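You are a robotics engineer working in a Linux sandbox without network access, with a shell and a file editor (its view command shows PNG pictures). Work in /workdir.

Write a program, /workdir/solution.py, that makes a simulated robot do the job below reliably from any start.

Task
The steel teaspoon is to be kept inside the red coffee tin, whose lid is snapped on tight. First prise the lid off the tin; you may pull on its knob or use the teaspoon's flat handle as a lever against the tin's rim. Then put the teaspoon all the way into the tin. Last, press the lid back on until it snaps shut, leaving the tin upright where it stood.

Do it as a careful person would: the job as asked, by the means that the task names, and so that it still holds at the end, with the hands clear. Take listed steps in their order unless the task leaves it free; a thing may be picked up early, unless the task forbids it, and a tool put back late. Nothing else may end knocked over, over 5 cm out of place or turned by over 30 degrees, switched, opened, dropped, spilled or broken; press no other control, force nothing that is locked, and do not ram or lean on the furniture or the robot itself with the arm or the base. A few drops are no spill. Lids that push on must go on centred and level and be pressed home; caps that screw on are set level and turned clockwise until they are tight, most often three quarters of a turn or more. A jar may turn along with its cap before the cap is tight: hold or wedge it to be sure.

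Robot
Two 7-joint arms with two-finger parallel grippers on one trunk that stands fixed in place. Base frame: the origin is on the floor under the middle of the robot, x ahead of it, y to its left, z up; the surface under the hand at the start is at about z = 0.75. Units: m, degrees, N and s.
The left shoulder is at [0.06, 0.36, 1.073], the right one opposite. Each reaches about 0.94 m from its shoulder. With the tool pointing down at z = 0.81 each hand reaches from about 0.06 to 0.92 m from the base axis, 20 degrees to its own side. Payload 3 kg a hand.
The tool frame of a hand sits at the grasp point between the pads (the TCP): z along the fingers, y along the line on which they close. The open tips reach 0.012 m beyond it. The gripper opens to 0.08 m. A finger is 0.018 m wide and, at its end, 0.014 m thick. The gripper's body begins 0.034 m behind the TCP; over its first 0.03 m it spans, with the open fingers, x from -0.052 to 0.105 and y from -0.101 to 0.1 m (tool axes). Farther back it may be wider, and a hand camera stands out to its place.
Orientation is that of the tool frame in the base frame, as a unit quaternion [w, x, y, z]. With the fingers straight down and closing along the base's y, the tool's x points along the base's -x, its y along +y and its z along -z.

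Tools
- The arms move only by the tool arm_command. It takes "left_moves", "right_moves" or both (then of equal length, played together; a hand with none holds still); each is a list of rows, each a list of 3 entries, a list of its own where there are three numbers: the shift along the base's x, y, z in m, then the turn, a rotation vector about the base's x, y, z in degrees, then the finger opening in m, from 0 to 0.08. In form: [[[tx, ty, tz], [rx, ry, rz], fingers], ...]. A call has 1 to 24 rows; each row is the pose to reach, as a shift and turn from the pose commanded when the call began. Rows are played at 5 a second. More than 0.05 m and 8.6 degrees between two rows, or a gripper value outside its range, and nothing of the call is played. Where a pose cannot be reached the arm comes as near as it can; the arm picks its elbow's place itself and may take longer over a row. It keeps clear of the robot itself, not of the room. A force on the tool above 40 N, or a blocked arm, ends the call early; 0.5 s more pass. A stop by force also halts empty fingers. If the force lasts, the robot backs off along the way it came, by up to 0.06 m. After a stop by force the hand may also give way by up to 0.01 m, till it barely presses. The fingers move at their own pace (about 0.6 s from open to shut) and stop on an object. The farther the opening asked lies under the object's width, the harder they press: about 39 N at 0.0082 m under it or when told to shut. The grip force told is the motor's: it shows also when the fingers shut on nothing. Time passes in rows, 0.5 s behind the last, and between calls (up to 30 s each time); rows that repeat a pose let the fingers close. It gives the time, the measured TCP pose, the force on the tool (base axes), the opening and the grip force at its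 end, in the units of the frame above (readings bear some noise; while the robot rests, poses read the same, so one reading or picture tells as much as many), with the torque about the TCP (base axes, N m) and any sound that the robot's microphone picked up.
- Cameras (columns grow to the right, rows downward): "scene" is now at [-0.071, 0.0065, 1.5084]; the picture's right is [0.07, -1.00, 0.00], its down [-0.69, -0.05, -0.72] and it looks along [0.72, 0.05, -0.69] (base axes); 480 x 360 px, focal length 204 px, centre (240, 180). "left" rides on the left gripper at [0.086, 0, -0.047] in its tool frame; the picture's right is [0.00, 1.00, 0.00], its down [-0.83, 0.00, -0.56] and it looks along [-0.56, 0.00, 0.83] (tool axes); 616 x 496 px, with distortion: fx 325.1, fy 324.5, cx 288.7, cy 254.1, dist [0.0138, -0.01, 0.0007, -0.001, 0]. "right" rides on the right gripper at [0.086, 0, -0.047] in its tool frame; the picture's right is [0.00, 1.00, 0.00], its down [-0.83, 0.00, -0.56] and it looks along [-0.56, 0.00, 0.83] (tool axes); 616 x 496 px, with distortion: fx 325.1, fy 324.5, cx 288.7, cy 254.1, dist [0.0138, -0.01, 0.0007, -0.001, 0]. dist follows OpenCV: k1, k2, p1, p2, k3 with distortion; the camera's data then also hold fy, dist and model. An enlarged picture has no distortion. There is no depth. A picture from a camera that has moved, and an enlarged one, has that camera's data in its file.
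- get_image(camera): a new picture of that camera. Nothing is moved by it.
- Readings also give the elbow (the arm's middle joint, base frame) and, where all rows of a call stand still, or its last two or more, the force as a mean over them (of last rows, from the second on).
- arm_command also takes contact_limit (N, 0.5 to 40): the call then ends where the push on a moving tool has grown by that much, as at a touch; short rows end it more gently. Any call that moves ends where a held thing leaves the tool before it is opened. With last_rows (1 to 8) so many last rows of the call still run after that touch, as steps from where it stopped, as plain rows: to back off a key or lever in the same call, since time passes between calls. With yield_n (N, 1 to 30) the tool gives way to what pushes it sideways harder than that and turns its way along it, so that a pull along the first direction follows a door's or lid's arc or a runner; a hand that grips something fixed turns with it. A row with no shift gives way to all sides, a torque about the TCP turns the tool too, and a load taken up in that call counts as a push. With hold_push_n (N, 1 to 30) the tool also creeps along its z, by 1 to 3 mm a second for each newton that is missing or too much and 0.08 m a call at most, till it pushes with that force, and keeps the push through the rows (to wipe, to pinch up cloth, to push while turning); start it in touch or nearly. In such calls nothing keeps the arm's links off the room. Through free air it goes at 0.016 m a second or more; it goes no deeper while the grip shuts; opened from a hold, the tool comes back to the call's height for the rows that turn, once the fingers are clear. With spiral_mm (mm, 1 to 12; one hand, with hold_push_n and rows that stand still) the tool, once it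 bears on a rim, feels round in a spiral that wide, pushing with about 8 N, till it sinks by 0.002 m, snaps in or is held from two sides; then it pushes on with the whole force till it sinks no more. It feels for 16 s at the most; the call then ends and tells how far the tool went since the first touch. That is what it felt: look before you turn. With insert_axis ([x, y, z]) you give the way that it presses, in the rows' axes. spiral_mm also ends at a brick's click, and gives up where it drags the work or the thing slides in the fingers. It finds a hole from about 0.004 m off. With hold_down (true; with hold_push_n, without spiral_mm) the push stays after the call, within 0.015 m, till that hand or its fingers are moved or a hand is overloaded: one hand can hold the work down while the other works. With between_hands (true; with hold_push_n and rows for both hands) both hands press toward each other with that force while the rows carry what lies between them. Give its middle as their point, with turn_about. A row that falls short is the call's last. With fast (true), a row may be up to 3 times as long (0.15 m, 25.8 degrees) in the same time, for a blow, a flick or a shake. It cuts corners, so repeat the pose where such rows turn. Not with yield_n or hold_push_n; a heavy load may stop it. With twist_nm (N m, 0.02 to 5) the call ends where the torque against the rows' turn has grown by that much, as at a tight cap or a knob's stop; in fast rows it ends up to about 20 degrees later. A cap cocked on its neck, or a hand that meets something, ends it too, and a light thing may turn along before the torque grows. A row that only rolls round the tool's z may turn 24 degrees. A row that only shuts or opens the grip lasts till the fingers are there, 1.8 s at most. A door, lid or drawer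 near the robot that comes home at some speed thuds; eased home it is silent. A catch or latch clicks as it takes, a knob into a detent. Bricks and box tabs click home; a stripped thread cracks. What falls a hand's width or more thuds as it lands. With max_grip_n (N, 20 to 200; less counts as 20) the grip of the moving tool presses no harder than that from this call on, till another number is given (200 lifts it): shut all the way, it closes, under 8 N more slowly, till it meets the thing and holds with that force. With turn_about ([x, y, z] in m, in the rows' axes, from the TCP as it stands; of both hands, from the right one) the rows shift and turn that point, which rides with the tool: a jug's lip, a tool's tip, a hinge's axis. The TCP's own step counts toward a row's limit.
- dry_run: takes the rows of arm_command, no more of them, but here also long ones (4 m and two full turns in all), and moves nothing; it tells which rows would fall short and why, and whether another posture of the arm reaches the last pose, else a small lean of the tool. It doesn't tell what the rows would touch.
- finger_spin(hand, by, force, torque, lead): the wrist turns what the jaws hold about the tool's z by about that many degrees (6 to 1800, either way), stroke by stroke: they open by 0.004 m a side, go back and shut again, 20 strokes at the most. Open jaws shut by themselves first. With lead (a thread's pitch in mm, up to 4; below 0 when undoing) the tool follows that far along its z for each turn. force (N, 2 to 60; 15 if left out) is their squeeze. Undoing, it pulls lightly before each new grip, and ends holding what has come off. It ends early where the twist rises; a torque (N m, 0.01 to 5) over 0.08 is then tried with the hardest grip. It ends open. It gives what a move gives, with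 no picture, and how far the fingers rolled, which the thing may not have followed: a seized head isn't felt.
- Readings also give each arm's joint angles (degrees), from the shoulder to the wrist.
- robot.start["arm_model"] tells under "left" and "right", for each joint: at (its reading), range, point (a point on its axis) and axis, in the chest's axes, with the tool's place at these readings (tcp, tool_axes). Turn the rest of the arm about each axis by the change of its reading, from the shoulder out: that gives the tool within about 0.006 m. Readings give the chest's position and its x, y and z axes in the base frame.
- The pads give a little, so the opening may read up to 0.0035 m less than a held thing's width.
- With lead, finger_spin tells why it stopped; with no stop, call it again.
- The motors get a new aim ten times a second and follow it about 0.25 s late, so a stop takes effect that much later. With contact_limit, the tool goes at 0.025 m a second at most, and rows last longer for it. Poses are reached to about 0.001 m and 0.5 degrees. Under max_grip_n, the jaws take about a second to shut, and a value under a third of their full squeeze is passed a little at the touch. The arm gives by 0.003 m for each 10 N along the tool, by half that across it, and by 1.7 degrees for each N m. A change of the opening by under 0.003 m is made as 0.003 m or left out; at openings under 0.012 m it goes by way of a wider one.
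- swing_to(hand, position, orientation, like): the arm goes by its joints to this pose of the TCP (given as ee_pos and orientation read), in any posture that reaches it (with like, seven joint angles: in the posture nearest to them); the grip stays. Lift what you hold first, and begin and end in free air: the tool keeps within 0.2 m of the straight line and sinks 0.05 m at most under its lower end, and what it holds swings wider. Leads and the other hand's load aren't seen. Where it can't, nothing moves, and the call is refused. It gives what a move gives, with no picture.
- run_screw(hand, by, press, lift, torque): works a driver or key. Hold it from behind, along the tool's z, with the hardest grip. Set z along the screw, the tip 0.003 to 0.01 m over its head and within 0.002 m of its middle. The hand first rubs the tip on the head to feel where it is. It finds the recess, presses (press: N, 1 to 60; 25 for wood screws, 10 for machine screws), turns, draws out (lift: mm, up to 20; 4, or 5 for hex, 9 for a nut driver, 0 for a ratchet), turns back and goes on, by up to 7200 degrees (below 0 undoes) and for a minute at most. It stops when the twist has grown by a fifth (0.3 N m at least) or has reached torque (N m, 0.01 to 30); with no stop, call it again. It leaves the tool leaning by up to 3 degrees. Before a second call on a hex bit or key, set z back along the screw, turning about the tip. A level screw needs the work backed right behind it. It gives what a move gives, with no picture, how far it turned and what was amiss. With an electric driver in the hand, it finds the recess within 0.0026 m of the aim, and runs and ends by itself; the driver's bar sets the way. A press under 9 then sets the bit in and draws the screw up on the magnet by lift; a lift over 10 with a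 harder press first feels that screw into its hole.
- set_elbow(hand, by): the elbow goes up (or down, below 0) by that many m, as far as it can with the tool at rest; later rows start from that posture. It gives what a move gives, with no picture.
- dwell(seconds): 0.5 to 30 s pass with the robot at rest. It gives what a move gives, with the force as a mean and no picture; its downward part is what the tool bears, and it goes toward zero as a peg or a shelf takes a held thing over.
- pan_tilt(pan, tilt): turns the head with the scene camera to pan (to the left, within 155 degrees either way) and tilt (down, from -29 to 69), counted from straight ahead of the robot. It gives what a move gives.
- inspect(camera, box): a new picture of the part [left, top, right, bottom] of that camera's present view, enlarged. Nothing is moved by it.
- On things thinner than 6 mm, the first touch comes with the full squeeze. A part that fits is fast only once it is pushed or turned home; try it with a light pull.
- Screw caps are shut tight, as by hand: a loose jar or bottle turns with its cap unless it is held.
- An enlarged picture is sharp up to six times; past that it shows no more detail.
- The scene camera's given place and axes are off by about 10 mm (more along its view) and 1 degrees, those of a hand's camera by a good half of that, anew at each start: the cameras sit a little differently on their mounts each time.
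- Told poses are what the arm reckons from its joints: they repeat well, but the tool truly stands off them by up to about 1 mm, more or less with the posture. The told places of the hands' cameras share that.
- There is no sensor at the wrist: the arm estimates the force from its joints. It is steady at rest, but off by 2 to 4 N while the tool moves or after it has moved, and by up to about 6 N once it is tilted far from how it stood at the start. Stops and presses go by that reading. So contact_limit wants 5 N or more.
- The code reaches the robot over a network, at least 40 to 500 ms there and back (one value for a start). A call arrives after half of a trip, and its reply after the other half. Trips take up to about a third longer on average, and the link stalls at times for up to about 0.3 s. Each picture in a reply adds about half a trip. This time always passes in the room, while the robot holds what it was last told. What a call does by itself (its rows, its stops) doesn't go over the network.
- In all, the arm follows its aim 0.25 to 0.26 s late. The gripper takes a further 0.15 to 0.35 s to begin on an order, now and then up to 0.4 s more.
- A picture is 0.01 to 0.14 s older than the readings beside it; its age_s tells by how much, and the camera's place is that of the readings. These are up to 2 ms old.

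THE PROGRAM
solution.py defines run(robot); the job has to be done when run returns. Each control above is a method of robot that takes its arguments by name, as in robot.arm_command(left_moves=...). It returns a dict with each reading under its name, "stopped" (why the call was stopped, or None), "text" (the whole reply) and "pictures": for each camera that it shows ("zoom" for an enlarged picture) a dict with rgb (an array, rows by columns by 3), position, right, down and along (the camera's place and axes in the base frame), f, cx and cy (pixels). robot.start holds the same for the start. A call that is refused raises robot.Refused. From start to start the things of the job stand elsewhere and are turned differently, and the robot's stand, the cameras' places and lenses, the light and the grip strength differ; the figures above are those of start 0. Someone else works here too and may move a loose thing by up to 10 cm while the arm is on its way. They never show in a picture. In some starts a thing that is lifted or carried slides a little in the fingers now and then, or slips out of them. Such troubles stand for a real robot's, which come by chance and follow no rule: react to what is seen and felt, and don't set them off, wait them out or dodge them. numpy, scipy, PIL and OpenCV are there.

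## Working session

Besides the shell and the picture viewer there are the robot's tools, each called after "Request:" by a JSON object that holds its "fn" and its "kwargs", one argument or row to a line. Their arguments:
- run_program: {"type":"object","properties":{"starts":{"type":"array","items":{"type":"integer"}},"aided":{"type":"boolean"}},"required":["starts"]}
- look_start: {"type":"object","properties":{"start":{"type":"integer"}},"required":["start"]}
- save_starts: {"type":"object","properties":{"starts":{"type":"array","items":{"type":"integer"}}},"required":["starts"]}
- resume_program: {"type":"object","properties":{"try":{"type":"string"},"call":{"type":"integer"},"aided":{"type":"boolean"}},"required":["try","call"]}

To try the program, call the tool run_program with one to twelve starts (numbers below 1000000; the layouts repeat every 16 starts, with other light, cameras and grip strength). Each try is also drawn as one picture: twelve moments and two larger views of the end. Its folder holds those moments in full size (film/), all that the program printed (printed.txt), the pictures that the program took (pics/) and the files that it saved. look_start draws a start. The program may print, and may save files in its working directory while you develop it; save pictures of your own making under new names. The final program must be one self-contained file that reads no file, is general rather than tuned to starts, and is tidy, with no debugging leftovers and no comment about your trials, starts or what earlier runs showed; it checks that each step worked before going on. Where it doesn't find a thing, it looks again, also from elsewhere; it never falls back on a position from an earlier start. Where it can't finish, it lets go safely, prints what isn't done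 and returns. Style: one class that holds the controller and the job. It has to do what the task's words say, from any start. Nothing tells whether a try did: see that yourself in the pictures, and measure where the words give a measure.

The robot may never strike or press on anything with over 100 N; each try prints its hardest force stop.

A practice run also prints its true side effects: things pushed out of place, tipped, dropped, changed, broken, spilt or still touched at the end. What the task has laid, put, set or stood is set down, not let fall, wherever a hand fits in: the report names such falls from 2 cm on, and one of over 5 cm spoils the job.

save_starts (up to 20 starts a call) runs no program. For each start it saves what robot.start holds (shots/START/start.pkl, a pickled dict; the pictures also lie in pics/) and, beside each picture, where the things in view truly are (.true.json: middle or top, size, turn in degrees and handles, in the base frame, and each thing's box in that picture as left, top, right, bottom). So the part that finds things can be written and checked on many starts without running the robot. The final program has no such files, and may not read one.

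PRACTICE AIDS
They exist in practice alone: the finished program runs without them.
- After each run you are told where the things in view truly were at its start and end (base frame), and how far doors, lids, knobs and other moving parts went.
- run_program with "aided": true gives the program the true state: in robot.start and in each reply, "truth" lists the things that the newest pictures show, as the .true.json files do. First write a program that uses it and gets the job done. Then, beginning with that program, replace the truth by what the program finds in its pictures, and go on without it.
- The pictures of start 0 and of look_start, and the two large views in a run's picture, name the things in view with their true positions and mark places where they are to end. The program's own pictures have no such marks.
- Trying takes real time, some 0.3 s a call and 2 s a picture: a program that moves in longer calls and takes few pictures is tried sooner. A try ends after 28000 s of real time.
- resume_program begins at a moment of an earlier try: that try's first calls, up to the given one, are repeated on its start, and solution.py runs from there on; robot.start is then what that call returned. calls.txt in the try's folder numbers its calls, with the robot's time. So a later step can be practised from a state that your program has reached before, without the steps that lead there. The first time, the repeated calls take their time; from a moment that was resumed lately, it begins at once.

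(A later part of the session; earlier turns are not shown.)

```bash
cd /workdir && cat mk.sh && wc -l src/*.py && cat runs/011_start7/log.txt | head -150
```

```text
#!/bin/sh
cd /workdir; cat src/*.py > solution.py; for n in "$@"; do cat dev/$n.py >> solution.py; done; python3 -m py_compile solution.py && wc -l solution.py
  150 src/a_head.py
  164 src/b_move.py
  183 src/c_vision.py
  126 src/d_find.py
  414 src/e_job.py
 1037 total
prepare t=0 #0
     . shot 1 left #0 [0.5639 0.1954 1.136 ] tin[0.674, -0.112, 0.817]/-147/0 oon[0.652, 0.106, 0.757]/109/0 lid[0.674, -0.112, 0.893]/-147/0
     . shot 2 right #0 [ 0.4492 -0.2714  1.1995] tin[0.674, -0.112, 0.817]/-147/0 oon[0.652, 0.106, 0.757]/109/0 lid[0.674, -0.112, 0.893]/-147/0
     . shot 3 left #2 [0.4799 0.3604 1.1224] tin[0.674, -0.112, 0.817]/-147/0 oon[0.652, 0.106, 0.757]/109/0 lid[0.674, -0.112, 0.893]/-147/0
     . spoon 0.9225 [np.float64(0.57), np.float64(0.68), np.float64(0.9), np.float64(0.92), np.float64(0.92)]
     . shot 4 right #4 [ 0.4795 -0.3602  1.1238] tin[0.674, -0.112, 0.817]/-147/0 oon[0.652, 0.106, 0.757]/109/0 lid[0.674, -0.112, 0.893]/-147/0
open_tin t=4 #4
   search t=4 #4 tin
        . shot 5 right #6 [ 0.6931 -0.1134  1.0902] tin[0.674, -0.112, 0.817]/-147/0 oon[0.652, 0.106, 0.757]/109/0 lid[0.674, -0.112, 0.893]/-147/0
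        . tin [ 0.6745 -0.1129  0.75  ] 0.4777
        . shot 6 right #8 [ 0.4508 -0.1014  1.0884] tin[0.674, -0.112, 0.817]/-147/0 oon[0.652, 0.106, 0.757]/109/0 lid[0.674, -0.112, 0.893]/-147/0
        . tin [ 0.6758 -0.1144  0.75  ] 0.9199
   take_lid t=11 #8
      approach t=11 #8 lid
           . shot 7 right #10 [ 0.675  -0.1142  0.9903] tin[0.674, -0.112, 0.817]/-147/0 oon[0.652, 0.106, 0.757]/109/0 lid[0.674, -0.112, 0.893]/-147/0
           . shot 8 right #13 [ 0.6746 -0.1122  0.9131] tin[0.674, -0.112, 0.817]/-147/0 oon[0.652, 0.106, 0.757]/109/0 lid[0.674, -0.112, 0.893]/-147/0
      grip t=18 #13 right lid 0.014 0.026
           . #14 heard: pop
        . width 0.0194
        . shot 9 right #16 [ 0.6741 -0.1129  0.9483] tin[0.674, -0.112, 0.817]/-147/0 oon[0.652, 0.106, 0.757]/109/0 lid[0.674, -0.113, 0.928]/-147/0
   set_down t=22 #16 right
        . #19 stopped in row 10 (right hand): the force on the tool changed by as much as was asked; the commanded pose now lies on the row's line, as far along as 
     . shot 10 right #22 [ 0.5989 -0.3217  0.8623] tin[0.674, -0.112, 0.817]/-147/0 oon[0.652, 0.106, 0.757]/109/0 lid[0.599, -0.321, 0.772]/-147/0
     . lid (array([ 0.5995, -0.3207,  0.7496]), array([-0.0136,  0.0039,  0.9999])) 0.9192
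stow_spoon t=32 #22
   take_spoon t=32 #22
      search t=32 #22 spoon
           . shot 11 left #26 [0.5974 0.1295 1.0902] tin[0.674, -0.112, 0.817]/-147/0 oon[0.652, 0.106, 0.757]/109/0 lid[0.599, -0.321, 0.772]/-147/0
           . spoon 0.9291 [np.float64(0.6), np.float64(0.69), np.float64(0.93), np.float64(0.93), np.float64(0.93)]
      approach t=39 #26 spoon
           . shot 12 left #29 [0.654  0.1043 0.8383] tin[0.674, -0.112, 0.817]/-147/0 oon[0.652, 0.106, 0.757]/109/0 lid[0.599, -0.321, 0.772]/-147/0
           . spoon 0.9041 [np.float64(0.44), np.float64(0.56), np.float64(0.78), np.float64(0.9), np.float64(0.9)]
           . shot 13 left #32 [0.6516 0.1043 0.7632] tin[0.674, -0.112, 0.817]/-147/0 oon[0.652, 0.106, 0.757]/109/0 lid[0.599, -0.321, 0.772]/-147/0
           . spoon 0.9098 [np.float64(0.54), np.float64(0.55), np.float64(0.77), np.float64(0.88), np.float64(0.91)]
      grip t=48 #32 left spoon 0.0006 0.012
        . width 0.0051
   pass_spoon t=52 #34
        . pass [0.6  0.08 0.97]
      grip t=61 #39 right spoon 0.0006 0.012
        . width 0.0022
   lower_spoon t=72 #43
        . shot 14 right #46 [ 0.6337 -0.129   1.0409] tin[0.674, -0.112, 0.817]/-147/0 oon[0.65, -0.116, 0.985]/25/88 lid[0.599, -0.321, 0.772]/-147/0
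        . #49 stopped in row 11 (right hand): the force on the tool changed by as much as was asked; the commanded pose now lies on the row's line, as far along as 
        . let go [0.0006 0.     0.0048]
     . shot 15 right #55 [ 0.6286 -0.1301  0.9849] tin[0.674, -0.112, 0.817]/-147/0 oon[0.665, -0.115, 0.814]/31/83 lid[0.599, -0.321, 0.772]/-147/0
     . in tin 0.2226 1.0989
close_tin t=96 #55
   search t=96 #55 tin
        . shot 16 right #58 [ 0.6185 -0.1351  1.0897] tin[0.674, -0.112, 0.817]/-147/0 oon[0.665, -0.115, 0.814]/31/83 lid[0.599, -0.321, 0.772]/-147/0
   search t=103 #58 lid
        . shot 17 right #60 [ 0.5397 -0.3255  1.0898] tin[0.674, -0.112, 0.817]/-147/0 oon[0.665, -0.115, 0.814]/31/83 lid[0.599, -0.321, 0.772]/-147/0
        . lid (array([ 0.5996, -0.3224,  0.7498]), array([-0.0018, -0.0076,  1.    ])) 0.8959
   take_lid t=105 #60
      approach t=105 #60 lid
           . shot 18 right #63 [ 0.5996 -0.3218  0.8682] tin[0.674, -0.112, 0.817]/-147/0 oon[0.665, -0.115, 0.814]/31/83 lid[0.599, -0.321, 0.772]/-147/0
           . lid (array([ 0.5993, -0.3206,  0.7501]), array([-0.0028,  0.0002,  1.    ])) 0.9187
           . shot 19 right #66 [ 0.5998 -0.32    0.7926] tin[0.674, -0.112, 0.817]/-147/0 oon[0.665, -0.115, 0.814]/31/83 lid[0.599, -0.321, 0.772]/-147/0
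           . lid (array([ 0.5993, -0.3201,  0.7499]), array([0.0093, 0.012 , 0.9999])) 0.9168
      grip t=113 #66 right lid 0.014 0.026
        . width 0.0194
        . shot 20 right #69 [ 0.5997 -0.3202  0.8276] tin[0.674, -0.112, 0.817]/-147/0 oon[0.665, -0.115, 0.814]/31/83 lid[0.599, -0.321, 0.807]/-147/0
   seat_lid t=118 #69
        . shot 21 right #73 [ 0.6742 -0.1143  0.9519] tin[0.674, -0.112, 0.817]/-147/0 oon[0.665, -0.115, 0.814]/31/83 lid[0.674, -0.115, 0.931]/-129/2
        . seat [  0.1029  -1.822  159.4771] [-0.3538 -0.3546 57.2936]
        . shot 22 right #75 [ 0.6745 -0.1129  0.9399] tin[0.674, -0.112, 0.817]/-147/0 oon[0.665, -0.115, 0.814]/31/83 lid[0.674, -0.113, 0.919]/-129/1
        . seat [ -0.0035  -0.3383 147.3371] [ 0.0914  0.1587 57.2955]
        . #77 stopped in row 9 (right hand): the force on the tool changed by as much as was asked; the commanded pose now lies on the row's line, as far along as t
        . pressed [  0.6008   0.9941 120.342 ] False
        . #78 heard: snap
   press_lid t=130 #78 15
        . #82 stopped in row 8 (right hand): the force on the tool changed by as much as was asked; the commanded pose now lies on the row's line, as far along as t
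        . press [ 0.0524  0.2332 -0.6   ] True
   search t=138 #83 tin
        . shot 23 right #86 [ 0.6193 -0.1346  1.0893] tin[0.674, -0.112, 0.817]/-147/0 oon[0.665, -0.115, 0.814]/31/83 lid[0.674, -0.112, 0.892]/-129/0
withdraw t=140 #86
```

```bash
cd /workdir && cat src/a_head.py src/b_move.py
```

```text
"""Keep the teaspoon in the coffee tin: pull the lid off, put the spoon in, press the lid shut.

The right hand works the lid and lowers the spoon into the tin; the left hand picks the spoon up
and passes it over, handle first. Things are found by fitting their shapes to the hand cameras'
pictures. A step that goes wrong raises RuntimeError and is begun again from a fresh look.
Lengths are in m, angles in degrees.
"""

import re
from itertools import islice, product
from types import SimpleNamespace

import cv2
import numpy as np
from scipy.spatial.transform import Rotation

LEFT, RIGHT = "left", "right"
SIDE = {LEFT: 1.0, RIGHT: -1.0}
OTHER = {LEFT: RIGHT, RIGHT: LEFT}
SHOULDER = {hand: np.array([0.06, 0.36 * side, 1.073]) for hand, side in SIDE.items()}
X, Y, UP = np.eye(3)
DOWN = np.diag([-1.0, 1.0, -1.0])  # the tool pointing down, its camera toward the robot
TABLE = 0.75
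CRUISE = TABLE + 0.23  # the TCP crosses over the tin at this height
WORK_AREA = np.array([[0.40, -0.65], [1.05, 0.65]])

# Round parts as (radius, height) profiles. The lid's heights count from the edge of its skirt.
TIN_RADIUS, TIN_HEIGHT, LID_RADIUS = 0.0526, 0.135, 0.0547
PROFILES = {
    "tin": [(0.0498, 0.0), (0.0518, 0.0006), (TIN_RADIUS, 0.002), (TIN_RADIUS, TIN_HEIGHT)],
    "mouth": [(TIN_RADIUS, TIN_HEIGHT)],
    "lid": [(LID_RADIUS, 0.0), (LID_RADIUS, 0.0168), (0.0512, 0.0206), (0.035, 0.0245), (0.015, 0.026)],
    "knob": [(0.005, 0.031), (0.0105, 0.0363), (0.0105, 0.0422), (0.007, 0.044)],
}
SEAT = 0.121  # height of the shut lid over the tin's foot
KNOB_GRIP, KNOB_TOP = 0.0425, 0.044

# The lying spoon as (place along it toward the bowl, half width, height); the last rows are the bowl.
SPOON = np.array([
    (-66, 4.3, 2.5), (-58, 4.4, 2.2), (-50, 4.4, 2.2), (-40, 4.0, 3.5), (-30, 3.6, 5.5),
    (-20, 3.0, 7.5), (-10, 2.6, 9.7), (0, 2.2, 11.5), (10, 2.0, 13.3), (19, 2.0, 14.5),
    (30, 9.0, 11.0), (37, 13.0, 11.0), (45, 14.3, 11.0), (55, 13.0, 11.0), (63, 9.5, 11.0),
    (67, 5.5, 11.0)]) / 1000
BOWL_ROWS, SPOON_END = 6, 0.07
HANDLE_GRIP = 0.011  # the right hand takes the spoon this far from the handle's end
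SPOON_REACH = 2 * SPOON_END - HANDLE_GRIP
SPOON_SPOT = np.array([0.58, 0.1, TABLE])  # both hands work easily around here

# One finger in the tool frame, y counted from its pad: sharp edges, and corners that enclose it.
FINGER_EDGES = np.array([
    [(8, 2, 9.4), (8, 12, 9.4)], [(9, 13.8, 6), (9, 13.8, -5)], [(9, 16.5, -9), (10.5, 24.2, -22)],
    [(9, 8, -6.4), (9, 3, -6.4)], [(9, 8.9, 6), (9, 8.9, -5)]]) / 1000
PAD_SPOTS = np.array([(9, 7.9, 6), (9, 7.9, 2), (9, 7.9, -2), (9, 7.9, -5), (8, 3, 8.4), (8, 7, 8.4)]) / 1000
PAD_BORDERS = PAD_SPOTS + 0.0024 * np.array([Y, Y, Y, Y, UP, UP])
FINGER_HULL = np.array([(x, y, z) for x in (-11, 11) for y, z in (
    (-1.5, 12), (15.5, 12), (27.5, -22), (27.5, -36), (6, -36), (-1.5, -8))]) / 1000

# The hand's body as boxes in the tool frame (gripper, camera, wrist), and the camera's place.
HAND_BOXES = [((-32, -104, -100), (32, 104, -34)), ((-52, -28, -80), (105, 28, -34)), ((-65, -65, -200), (65, 65, -100))]
HAND = np.array([point for low, high in HAND_BOXES for point in product(
    *(np.linspace(a, b, (b - a) // 22 + 2) for a, b in zip(low, high)))]) / 1000
FINGERTIP = np.array([(x, y, z) for x, z in ((-9, 9.5), (0, 12), (9, 9.5)) for y in (0, 14)]) / 1000
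CAMERA = np.array([0.086, 0.0, -0.047])


def unit(vector):
    return vector / np.linalg.norm(vector, axis=-1, keepdims=True)


def wrap(angle):
    return (angle + 180) % 360 - 180


def bearing(angle):
    """The level unit vector, or vectors, at this angle from the base's x."""
    angle = np.radians(angle)
    return np.stack([np.cos(angle), np.sin(angle), 0 * angle], -1)


def heading(vector):
    return np.degrees(np.arctan2(vector[1], vector[0]))


def angle_between(a, b):
    return np.degrees(np.arctan2(np.linalg.norm(np.cross(a, b)), a @ b))


def apart(a, b):
    """Distance as seen from above."""
    return np.linalg.norm((a - b)[..., :2], axis=-1)


def at_height(point, z):
    return np.array([point[0], point[1], z])


def in_work_area(point):
    return bool(np.all((WORK_AREA[0] < point[:2]) & (point[:2] < WORK_AREA[1])))


def turn(vector):
    return Rotation.from_rotvec(vector, degrees=True).as_matrix()


def turn_vector(a, b):
    """The shortest rotation, as a vector, that takes the direction a to b."""
    axis = np.cross(a, b)
    return angle_between(a, b) * (unit(axis) if axis.any() else X)


def attitude(spin, lean=0.0):
    """The tool's axes: fingers down, leaning away from the camera's side, spun about the vertical."""
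    return turn(spin * UP) @ turn(-lean * Y) @ DOWN


def lathe(part, origin, axis=UP):
    """Points on the surface of a round part."""
    profile = np.array(PROFILES[part])
    rings = profile[:, :1, None] * bearing(np.arange(0, 360, 3.0)) + profile[:, 1:, None] * UP
    return origin + rings.reshape(-1, 3) @ turn(turn_vector(UP, axis)).T


def on_fingers(points, opening):
    """Tool-frame places, on either finger, of points given for one of them."""
    points = points + opening / 2 * Y
    return np.stack([points, points * [1, -1, 1]])


def lid_points(lid):
    return np.vstack([lathe("lid", *lid), lathe("knob", *lid)])


def spoon_points(spoon):
    middle, yaw = spoon
    return middle + np.vstack([SPOON[:, :1] * bearing(yaw) + SPOON[:, 2:] * UP, 0.048 * bearing(yaw)])


def sample(image, pixels):
    """The image's values at these pixels; NaN outside it."""
    flat = pixels.reshape(-1, 2).astype(np.float32)
    grid = np.resize(flat, (len(flat) // 1024 + 1, 1024, 2))
    values = cv2.remap(image, grid, None, cv2.INTER_LINEAR, borderValue=(np.nan,) * 4)
    return values.reshape(grid.size // 2, -1)[:len(flat)].reshape(pixels.shape[:-1] + image.shape[2:])


def depth_in(polygon, pixels):
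    """How many pixels inside the polygon these points lie; negative outside."""
    return np.array([cv2.pointPolygonTest(polygon, pixel, True) for pixel in map(tuple, pixels.tolist())])


class TinJob:
    def __init__(self, robot):
        self.robot = robot
        self.reading = robot.start
        self.opening = {hand: self.width(hand) for hand in SIDE}  # as last asked for
        self.load = dict.fromkeys(SIDE)  # what each hand holds, in its tool frame
        self.mount = {hand: np.zeros(6) for hand in SIDE}
        self.table_colour = {}
        self.views = []
        self.tin = None  # the middle of its foot
        self.lid = None  # the middle of its skirt's edge, and the direction of its knob
        self.spoon = None  # its middle on the table, and the yaw toward its bowl
        self.shut = True
        self.spoon_lifted = False

    def note(self, *words):
        pass

    # ------------------------------------------------------------------ moving

    def call(self, tool, **arguments):
        try:
            reply = getattr(self.robot, tool)(**arguments)
        except self.robot.Refused as refusal:
            raise RuntimeError(f"{tool} was refused: {refusal}") from None
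        if "left_ee_pos" in reply:
            self.reading = reply
        for sound in re.findall(r"\b(pop|snap)\b", " ".join(re.findall(r"heard:.*", reply["text"]))):
            self.shut = sound == "snap"
        return reply

    def pose(self, hand):
        w, x, y, z = self.reading[hand + "_orientation"]
        return np.array(self.reading[hand + "_ee_pos"]), Rotation.from_quat([x, y, z, w]).as_matrix()

    def width(self, hand):
        return self.reading[hand + "_grip_width"]

    @staticmethod
    def outward(hand, place):
        return heading(place - SHOULDER[hand])

    def posture(self, hand, place, axes):
        """Split an orientation into a lean (a rotation vector) and a spin within the wrist's range."""
        lean = turn_vector(-UP, axes[:, 2])
        middle = self.outward(hand, place) - 45 * SIDE[hand]
        return lean, middle + wrap(heading(-turn(-lean) @ axes[:, 0]) - middle)

    def reaches(self, hand, place, axes):
        fingers = axes[:, 2]
        wrist = place - 0.207 * fingers - SHOULDER[hand]
        wrist -= 0.088 * unit(wrist - (wrist @ fingers) * fingers)
        spin = self.posture(hand, place, axes)[1] - self.outward(hand, place) + 45 * SIDE[hand]
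        return np.linalg.norm(wrist) < 0.705 and abs(spin) < 160

    def lean_to_reach(self, hand, place):
        """The least outward lean with which the hand gets to this place, and over it."""
        for lean in range(0, 41, 2):
            axes = attitude(self.outward(hand, place), lean)
            if self.reaches(hand, place, axes) and self.reaches(hand, at_height(place, CRUISE), axes):
                return lean
        raise RuntimeError(f"the {hand} hand does not reach that far")

    def move(self, hand, place=None, axes=None, opening=None, step=0.04, touch=None):
        """Go to a pose in a straight line. With touch (N), stop on contact and tell whether there was one."""
        here, turned = self.pose(hand)
        place, axes = here if place is None else place, turned if axes is None else axes
        if opening is not None:
            self.opening[hand] = opening
        (lean, spin), (end_lean, end_spin) = self.posture(hand, here, turned), self.posture(hand, place, axes)
        sweep = np.linalg.norm(end_lean - lean) + abs(end_spin - spin)
        count = int(max(np.linalg.norm(place - here) / step, sweep / 8)) + 1
        path = [(here + t * (place - here), turn(lean + t * (end_lean - lean)) @ attitude(spin + t * (end_spin - spin)))
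                for t in np.linspace(0, 1, count + 1)]
        for first in range(0, count, 20):
            start, start_axes = path[first]
            rows = [[(p - start).tolist(), Rotation.from_matrix(a @ start_axes.T).as_rotvec(degrees=True).tolist(),
                     self.opening[hand]] for p, a in path[first + 1:first + 21]]
            limit = {"contact_limit": touch} if touch else {}
            stopped = self.call("arm_command", **{hand + "_moves": rows}, **limit)["stopped"]
            self.check_load(hand, stopped)
            if stopped and touch:
                return True
            if stopped:
                raise RuntimeError(f"the {hand} arm was stopped")
        reached, turned = self.pose(hand)
        if np.linalg.norm(reached - place) > 0.012 or angle_between(turned[:, 2], axes[:, 2]) > 5:
            raise RuntimeError(f"the {hand} hand fell short of its pose")
        return False

    def check_load(self, hand, stopped):
        load = self.load[hand]
        if load and (self.width(hand) < 0.0006 or "left the tool" in (stopped or "")):
            self.load[hand] = None
            raise RuntimeError(f"the {load.name} slipped out of the {hand} hand")

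    def travel(self, hand, place, axes, opening=None, height=CRUISE):
        """Go to a pose by way of a height that clears the things on the table."""
        other = OTHER[hand]
        if not self.load[other]:
            self.rest(other)
        here = self.pose(hand)[0]
        if here[2] < height - 0.005:
            self.move(hand, at_height(here, height), step=0.03)
        self.move(hand, at_height(place, max(height, place[2])), axes, opening)
        if place[2] < height:
            self.move(hand, place, axes, step=0.03)

    def rest(self, hand):
        """Take an empty hand up and out of the way."""
        here, home = self.pose(hand)[0], SHOULDER[hand] + [0.42, 0, 0.05]
        if np.linalg.norm(here - home) > 0.02:
            if here[2] < CRUISE - 0.005:
                self.move(hand, at_height(here, CRUISE), step=0.03)
            self.move(hand, home, DOWN, 0.04)

    def set_fingers(self, hand, opening):
        self.opening[hand] = opening
        self.call("arm_command", **{hand + "_moves": [[[0, 0, 0], [0, 0, 0], opening]] * 5})

    def grip(self, hand, name, least, most):
        """Shut the fingers, and make sure by their opening that they hold the thing."""
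        before = self.opening[hand]
        self.set_fingers(hand, 0.0)
        if not least < self.width(hand) < most:
            self.set_fingers(hand, before)
            raise RuntimeError(f"the {hand} hand did not get the {name}")
        self.load[hand] = SimpleNamespace(name=name)

    def release(self, hand, opening):
        self.load[hand] = None
        self.set_fingers(hand, opening)

    # ------------------------------------------------------------------ free space

    def fits(self, hand, place, axes, opening, target=None):
        """Whether the hand reaches this pose and is clear there of all but its target."""
        if not (self.reaches(hand, place, axes) and self.reaches(hand, at_height(place, CRUISE), axes)):
            return False
        body = place + HAND @ axes.T
        points = np.vstack([body, place + on_fingers(FINGER_HULL, opening).reshape(-1, 3) @ axes.T])
        for thing, centre, radius, top in self.obstacles():
            if thing != target and np.any((apart(points, centre) < radius + 0.008) & (points[:, 2] < top + 0.006)):
                return False
        return body[:, 2].min() > TABLE + 0.008 and len(self.unseen(body[body[:, 2] < TABLE + 0.11])) < 2

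    def obstacles(self):
        """The job's things that stand or lie about, as upright cylinders."""
        held = [load.name for load in self.load.values() if load]
        yield "tin", self.tin, TIN_RADIUS, TABLE + TIN_HEIGHT
        if "lid" not in held:
            yield "lid", self.lid[0] + 0.01 * self.lid[1], LID_RADIUS + 0.003, lid_points(self.lid)[:, 2].max()

    def free_spots(self, near, radius):
        """Yield places with bare table this far around them, the nearest first."""
        spots = np.array(list(product(np.arange(0.5, 0.9, 0.02), np.arange(-0.4, 0.41, 0.02), [TABLE])))
        disc = np.vstack([share * radius * bearing(np.arange(0, 360, 15)) for share in (0.1, 0.4, 0.7, 1)])
        taken = [(centre, size) for _, centre, size, _ in self.obstacles()]
        if self.spoon is not None:
            taken.append((self.spoon[0], SPOON_END + 0.03))
        for spot in spots[np.argsort(apart(spots, near))]:
            if all(apart(spot, centre) > radius + size for centre, size in taken) and len(self.unseen(spot + disc)) < 2:
                yield spot
```

```bash
cd /workdir && cat src/c_vision.py src/d_find.py
```

```text
    # ------------------------------------------------------------------ cameras

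    def develop(self, hand, picture):
        """Bundle a hand camera's picture with the hand's pose and the colour maps used on it."""
        r, g, b = cv2.GaussianBlur(picture["rgb"].astype(np.float32), (0, 0), 0.8).transpose(2, 0, 1)
        red = (r - 2 * g + np.minimum(r, b)) / (r + g + b + 15)
        warm = (r - b) / (r + b + 10)
        light = np.maximum(np.maximum(r, g), b)
        table_red, table_warm, table_light = self.table_colour.setdefault(
            hand, [np.median(values[100:350]) for values in (red, warm, light)])
        return SimpleNamespace(
            hand=hand, tool=self.pose(hand), width=self.width(hand),
            red=red - table_red, warm=warm / table_warm, light=light / table_light,
            position=np.array(picture["position"]),
            axes=np.column_stack([picture["right"], picture["down"], picture["along"]]),
            focal=np.array([picture["f"], picture.get("fy", picture["f"])]),
            centre=np.array([picture["cx"], picture["cy"]]) - 0.5,
            dist=np.array(picture.get("dist", np.zeros(5))))

    def camera(self, shot):
        """The camera's place and axes, corrected for how it sits on its mount."""
        mount = self.mount[shot.hand]
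        return shot.position + shot.axes @ mount[:3], shot.axes @ turn(mount[3:])

    def project(self, shot, points):
        place, axes = self.camera(shot)
        seen = (points - place) @ axes
        x, y = np.moveaxis(seen[..., :2] / np.maximum(seen[..., 2:], 0.005), -1, 0)
        k1, k2, p1, p2, k3 = shot.dist
        square = np.minimum(x * x + y * y, 2.5)
        radial = 1 + square * (k1 + square * (k2 + square * k3))
        return shot.centre + shot.focal * np.stack([
            x * radial + 2 * p1 * x * y + p2 * (square + 2 * x * x),
            y * radial + 2 * p2 * x * y + p1 * (square + 2 * y * y)], -1)

    def point_under(self, shot, pixel, z):
        """The point at height z that this pixel shows."""
        place, axes = self.camera(shot)
        ray = axes @ np.append((pixel - shot.centre) / shot.focal, 1)
        return place + ray * (z - place[2]) / min(ray[2], -1e-3)

    def polygon(self, shot, points):
        return cv2.convexHull(self.project(shot, points).clip(-5000, 5000).astype(np.float32))

    @staticmethod
    def fingers(shot, points):
        return shot.tool[0] + on_fingers(points, shot.width) @ shot.tool[1].T

    def survey(self, shot):
        """Blank out the fingers, and remember where the picture shows bare table."""
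        for finger in self.fingers(shot, FINGER_HULL):
            cover = np.zeros(shot.red.shape, np.uint8)
            cv2.fillConvexPoly(cover, self.polygon(shot, finger).astype(np.int32), 1)
            shot.red[cover > 0] = shot.warm[cover > 0] = np.nan
        bare = ((abs(shot.red) < 0.06) & (abs(shot.warm - 1) < 0.28) & (shot.light > 0.45)).astype(np.uint8)
        bare = cv2.erode(cv2.morphologyEx(bare, cv2.MORPH_CLOSE, np.ones((7, 7))), np.ones((5, 5)))
        self.views.append(SimpleNamespace(**{**vars(shot), "red": None, "warm": None, "light": None, "bare": bare}))
        return shot

    def photograph(self, hand):
        return self.develop(hand, self.call("get_image", camera=hand)["pictures"][hand])

    def look(self, hand):
        return self.survey(self.photograph(hand))

    def unseen(self, points):
        """Those of the points through which no picture has shown bare table."""
        for view in self.views:
            if len(points):
                points = points[sample(view.bare, self.project(view, points)) == 0]
        return points

    # ------------------------------------------------------------------ fitting shapes to edges

    def finger_edges(self, shot):
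        """Points on the fingers' edges, with normals in the picture that point to the lighter side."""
        finger, mirrored = self.fingers(shot, FINGER_EDGES)
        ends = np.concatenate([finger, mirrored[:, ::-1]])
        points = np.linspace(ends[:, 0], ends[:, 1], 5, axis=1)
        normals = unit(np.gradient(self.project(shot, points), axis=1)[..., ::-1] * [1, -1])
        return points.reshape(-1, 3), normals.reshape(-1, 2)

    def silhouette(self, shot, points):
        """Evenly spread points on a convex part's outline, with outward normals in the picture."""
        pixels = self.project(shot, points)
        corners = cv2.convexHull(pixels.astype(np.float32), returnPoints=False).ravel()
        corners = np.append(corners, corners[0])
        way = np.append(0, np.linalg.norm(np.diff(pixels[corners], axis=0), axis=1).cumsum())
        stops = np.linspace(0, way[-1], int(np.clip(way[-1] / 5, 16, 240)), endpoint=False)
        points = np.column_stack([np.interp(stops, way, column) for column in points[corners].T])
        pixels = self.project(shot, points)
        return points, unit((np.roll(pixels, -1, 0) - np.roll(pixels, 1, 0))[:, ::-1] * [1, -1] + 1e-9)

    def parts(self, shot, tin, lid):
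        """Surface points of the parts that this picture can show, by name."""
        parts = {}
        if tin is not None:
            parts.update(tin=lathe("tin", tin), mouth=lathe("mouth", tin))
        if lid is not None:
            parts["lid"] = lathe("lid", *lid)
            if (self.camera(shot)[0] - lid[0]) @ lid[1] > KNOB_TOP:
                parts["knob"] = lathe("knob", *lid)
        return parts

    def outlines(self, shot, tin, lid):
        """Yield each part's border between red and not red, with normals that point out of the red."""
        parts = self.parts(shot, tin, lid)
        polygons = {name: self.polygon(shot, points) for name, points in parts.items()}
        for name, points in parts.items():
            points, normals = self.silhouette(shot, points)
            pixels = self.project(shot, points)
            parent = {"mouth": "tin", "knob": "lid"}.get(name)
            keep = depth_in(polygons[parent], pixels) > 3 if parent else np.full(len(points), True)
            if name == "knob":
                keep &= (points - lid[0]) @ lid[1] > PROFILES["knob"][1][1] - 0.0005
            else:
                for other in polygons.keys() - {name, parent} - ({"mouth"} if name == "lid" else set()):
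                    keep &= depth_in(polygons[other], pixels) < -3
            yield name, points[keep], normals[keep] * (-1 if parent else 1)

    def edge_gaps(self, shot, name, points, normals, reach):
        """Pixels along each normal to the sharpest edge within reach; NaN where there is none."""
        steps = np.arange(-reach - 1, reach + 1.1, 0.25)
        pixels = self.project(shot, points)[:, None] + steps[:, None] * normals[:, None]
        values = sample(shot.light, pixels) * -0.4 if name == "fingers" else sample(shot.red, pixels)
        fall = np.nan_to_num(values[:, :-8] - values[:, 8:])
        best = fall.argmax(1)
        found = (fall.max(1) > 0.04) & (best > 0) & (best < fall.shape[1] - 1)
        return np.where(found, steps[4:-4][best], np.nan)

    def fit(self, shots, tin=None, lid=None, reaches=(12, 8, 5, 3, 3, 2),
            tin_play=0.0, lid_play=0.0, lid_tilt=0.0, mount=False):
        """Move the tin, the lid and the camera's mount, each by about its play, onto the pictured edges.

        While the tin is shut its lid moves along with it. Returns the tin and the lid.
        """
        hand = shots[0].hand
        play = np.repeat([tin_play, 0, lid_play, lid_tilt, 0.008 * mount, 0.6 * mount], [2, 1, 3, 3, 3, 3])
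        moved = np.append(np.zeros(9), self.mount[hand])
        for reach in reaches:
            rows, gaps = [], []
            for shot in shots:
                place, axes = self.camera(shot)
                fingers = [("fingers", *self.finger_edges(shot))] if mount else []
                for name, points, normals in [*self.outlines(shot, tin, lid), *fingers]:
                    nudged = self.project(shot, points[:, None] + 1e-5 * np.eye(3))
                    slope = np.einsum("nij,nj->ni", nudged - self.project(shot, points)[:, None], normals) / 1e-5
                    row = np.zeros((len(points), 15))
                    row[:, :3] = slope * (name in ("tin", "mouth") or (self.shut and name != "fingers"))
                    if name in ("lid", "knob"):
                        row[:, 3:9] = np.hstack([slope, np.radians(np.cross(points - lid[0], slope))])
                    row[:, 9:] = -np.hstack([slope @ axes, np.radians(np.cross(points - place, slope) @ axes)])
                    rows.append(row * play)
                    gaps.append(self.edge_gaps(shot, name, points, normals, reach))
            rows, gaps = np.vstack(rows), np.concatenate(gaps)
            rows, gaps = rows[np.isfinite(gaps)], gaps[np.isfinite(gaps)]
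            step = np.zeros(15)
            for _ in range(6):
                weights = 0.3 / (1 + ((gaps - rows @ step) / (0.3 * reach)) ** 2)
                step = np.linalg.solve((rows.T * weights) @ rows + np.eye(15),
                                       (rows.T * weights) @ gaps - moved / np.maximum(play, 1e-9) * (play > 0))
            step *= play
            moved += step
            self.mount[hand] = moved[9:].copy()
            if tin is not None:
                tin = tin + step[:3]
            if lid is not None:
                lid = lid[0] + self.shut * step[:3] + step[3:6], turn(step[6:9]) @ lid[1]
        return tin, lid

    def calibrate(self, shots):
        """Find how a hand's camera sits on its mount, from where its pictures show the fingers."""
        shifts = np.array(list(product(range(-15, 16), repeat=3))) * [0.001, 0.001, 0.002]
        contrast = np.zeros(len(shifts))
        for shot in shots:
            points = self.fingers(shot, np.stack([PAD_SPOTS, PAD_BORDERS]))
            pixels = self.project(shot, points - (shifts @ shot.axes.T)[:, None, None, None])
            pad, border = np.moveaxis(sample(np.log(shot.light + 0.1), pixels), 2, 0)
            black = np.log(np.percentile(shot.light, 1) + 0.1)
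            contrast += np.nan_to_num((border - pad).clip(0, 0.6) - 0.7 * (pad - black).clip(0.3, 1), nan=-0.3).mean((1, 2))
        self.mount[shots[0].hand] = np.append(shifts[contrast.argmax()], np.zeros(3))
        self.fit(shots, reaches=(7, 5, 4, 3, 3, 2.5), mount=True)

    # ------------------------------------------------------------------ spotting things in one picture

    def likeness(self, shot, name, tin, lid):
        """How well the picture's red agrees with the tin or the lid standing there: 1 at best."""
        polygons = {part: (self.polygon(shot, points) / 2).round().astype(np.int32)
                    for part, points in self.parts(shot, tin, lid).items()}
        red = shot.red[::2, ::2]
        labels = np.zeros(red.shape, np.uint8)
        area = cv2.contourArea(polygons[name])
        cv2.polylines(labels, [polygons[name]], True, 1, int(np.clip(np.sqrt(area) / 4, 4, 30)))
        for part, polygon in polygons.items():
            cv2.fillConvexPoly(labels, polygon, 2 if part == name else 3 * ((name, part) == ("lid", "knob")))
        chosen = (labels > 0) & np.isfinite(red)
        counts = np.bincount(labels[chosen], minlength=4)
        _, around, body, knob = np.bincount(labels[chosen], ((red[chosen] - 0.05) / 0.1).clip(0, 1), 4) / counts.clip(1)
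        if counts[2] < {"tin": 0.04, "lid": 0.4}[name] * area or counts[1] < 30:
            return 0.0
        return body - around - max(knob - 0.5, 0)

    def red_patches(self, shot, known=()):
        """Middles of the picture's sizeable red patches outside the known parts, the largest first."""
        mask = (shot.red > 0.14).astype(np.uint8)
        for points in known:
            cv2.fillConvexPoly(mask, self.polygon(shot, points).astype(np.int32), 0)
        mask = cv2.morphologyEx(mask, cv2.MORPH_OPEN, np.ones((7, 7)))
        _, _, stats, middles = cv2.connectedComponentsWithStats(mask)
        order = [i for i in np.argsort(-stats[:, cv2.CC_STAT_AREA]) if i and stats[i, cv2.CC_STAT_AREA] > 300]
        return [middles[i] for i in order if in_work_area(self.point_under(shot, middles[i], TABLE + 0.03))][:4]

    def spot_tin(self, shot):
        """The tin's foot, or None."""
        def lid_on(tin):
            return (tin + SEAT * UP, UP) if self.shut else self.lid

        def likeness(tin):
            return np.mean([self.likeness(shot, name, tin, lid_on(tin)) for name in ["tin"] + ["lid"] * self.shut])

        def fitted(tin):
            return self.fit([shot], tin, lid_on(tin), tin_play=0.05)[0]

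        if self.tin is not None and likeness(tin := fitted(self.tin)) > 0.8:
            return tin
        known = [] if self.shut else [lid_points(self.lid)]
        guesses = [at_height(self.point_under(shot, pixel, TABLE + height), TABLE) + shift
                   for pixel in self.red_patches(shot, known) for height in (0.04, 0.08, 0.12)
                   for shift in (0 * X, *0.02 * bearing(np.arange(0, 360, 60)))]
        guesses = sorted(guesses, key=likeness)[-3:] + [self.tin] * (self.tin is not None)
        best = max(map(fitted, guesses), key=likeness, default=None)
        self.note("tin", best, best is not None and likeness(best))
        return best if best is not None and likeness(best) > 0.65 else None

    def spot_lid(self, shot):
        """The lid's place and axis, or None: on the tin, or lying on the table any way up."""
        def likeness(lid):
            return self.likeness(shot, "lid", self.tin, lid)

        def fitted(lid):
            return self.fit([shot], self.tin, lid, lid_play=0.01, lid_tilt=10)[1]

        lying = []
        for pixel in self.red_patches(shot, [lathe("tin", self.tin)]):
            for tilt, ways in ((0, 1), (45, 8), (90, 12), (152, 8), (180, 1)):
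                for way in bearing(np.arange(ways) * 360 / ways):
                    axis = turn(tilt * way) @ UP
                    lowest = lid_points((0 * X, axis))[:, 2].min()
                    middle = self.point_under(shot, pixel, TABLE - lowest + 0.011 * axis[2])
                    lying.append((middle - 0.011 * axis, axis))
        on_tin = [(self.tin + TIN_HEIGHT * UP + [x, y, 0], UP) for x, y in product(np.arange(-0.048, 0.05, 0.008), repeat=2)]
        guesses = sorted(lying, key=likeness)[-6:] + sorted(on_tin, key=likeness)[-2:] + [self.lid]
        best = max(map(fitted, guesses), key=likeness)
        self.note("lid", best, likeness(best))
        return best if likeness(best) > 0.65 else None

    def spoon_likeness(self, shot, spoons):
        """For rows of x, y and yaw: how clearly a spoon lying so stands out from the table, 1 at best."""
        along, half, height = SPOON.T
        across = np.column_stack([-half - 0.005, -0.6 * half, 0 * half, 0.6 * half, half + 0.005])
        local = np.stack(np.broadcast_arrays(along[:, None], across, height[:, None]), -1)
        ends = [[(sign * (SPOON_END + 0.005), y, z) for y in (-0.009, -0.002, 0, 0.002, 0.009)]
                for sign, z in ((-1, height[0]), (1, height[-1]))]
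        local = np.concatenate([local, ends])
        frames = np.stack([bearing(spoons[:, 2]), bearing(spoons[:, 2] + 90), np.tile(UP, (len(spoons), 1))], 1)
        points = np.einsum("ijk,nkl->nijl", local, frames) + (spoons * [1, 1, 0] + TABLE * UP)[:, None, None]
        warm = sample(shot.warm, self.project(shot, points))
        table = np.minimum(warm[..., :1], warm[..., 4:])
        contrast = ((table - warm[..., 1:4]) / (0.55 * np.maximum(table, 0.5))).clip(0, 1).mean(-1)

        def mean(rows):
            return np.nansum(rows, 1) / np.isfinite(rows).sum(1).clip(rows.shape[1] * 0.6)

        handle, bowl, beyond = np.split(contrast, [len(SPOON) - BOWL_ROWS, len(SPOON)], axis=1)
        return np.sqrt(mean(handle) * mean(bowl)) - 0.15 * mean(beyond)

    def spot_spoon(self, shot):
        """The lying spoon's middle and yaw (toward the bowl), or None."""
        grid = np.array(list(product(*(np.arange(*span, 0.004) for span in WORK_AREA.T), [TABLE + SPOON[-1, 2]])))
        ring = bearing(np.arange(0, 360, 45))
        around = np.sort(np.nan_to_num(sample(shot.warm, self.project(shot, grid[:, None] + 0.028 * ring))))[:, 3:4]
        blot = np.nan_to_num(around - sample(shot.warm, self.project(shot, grid[:, None] + 0.007 * ring))).clip(0, 0.6).mean(1)
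        bowls = []
        for i in np.argsort(-blot)[:1500]:
            if blot[i] > 0.15 and len(bowls) < 60 and all(apart(grid[i], bowl) > 0.011 for bowl in bowls):
                bowls.append(grid[i])
        if not bowls:
            return None
        yaws = np.arange(-180, 180, 2.0)
        fans = [np.column_stack([(bowl - 0.047 * bearing(yaws))[:, :2], yaws]) for bowl in bowls]
        spoons = np.array([fan[self.spoon_likeness(shot, fan).argmax()] for fan in fans])
        moves = np.array(list(product((0, -1, 1), repeat=3))) * [0.001, 0.001, 1]
        results = []
        for spoon in spoons[np.argsort(-self.spoon_likeness(shot, spoons))[:5]]:
            for size in (4, 3, 2, 2, 1, 1, 1, 0.5, 0.5):
                scores = self.spoon_likeness(shot, spoon + size * moves)
                spoon = spoon + size * moves[scores.argmax()]
            results.append((scores.max(), at_height(spoon, TABLE), spoon[2]))
        score, middle, yaw = max(results, key=lambda result: result[0])
        self.note("spoon", score, sorted(round(r[0], 2) for r in results))
        return (middle, yaw) if score > 0.75 else None

    def spoon_shows_in_tin(self, shot):
        """Whether a dark shape lies on the tin's light bottom."""
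        spots = np.array(list(product(np.arange(-0.044, 0.045, 0.001), np.arange(-0.044, 0.045, 0.001), [0.002])))
        light = sample(shot.light, self.project(shot, self.tin + spots[apart(spots, 0) < 0.044]))
        self.note("in tin", np.mean(light < 0.55 * np.nanmedian(light)), np.nanmedian(light))
        return np.mean(light < 0.55 * np.nanmedian(light)) > 0.04
```

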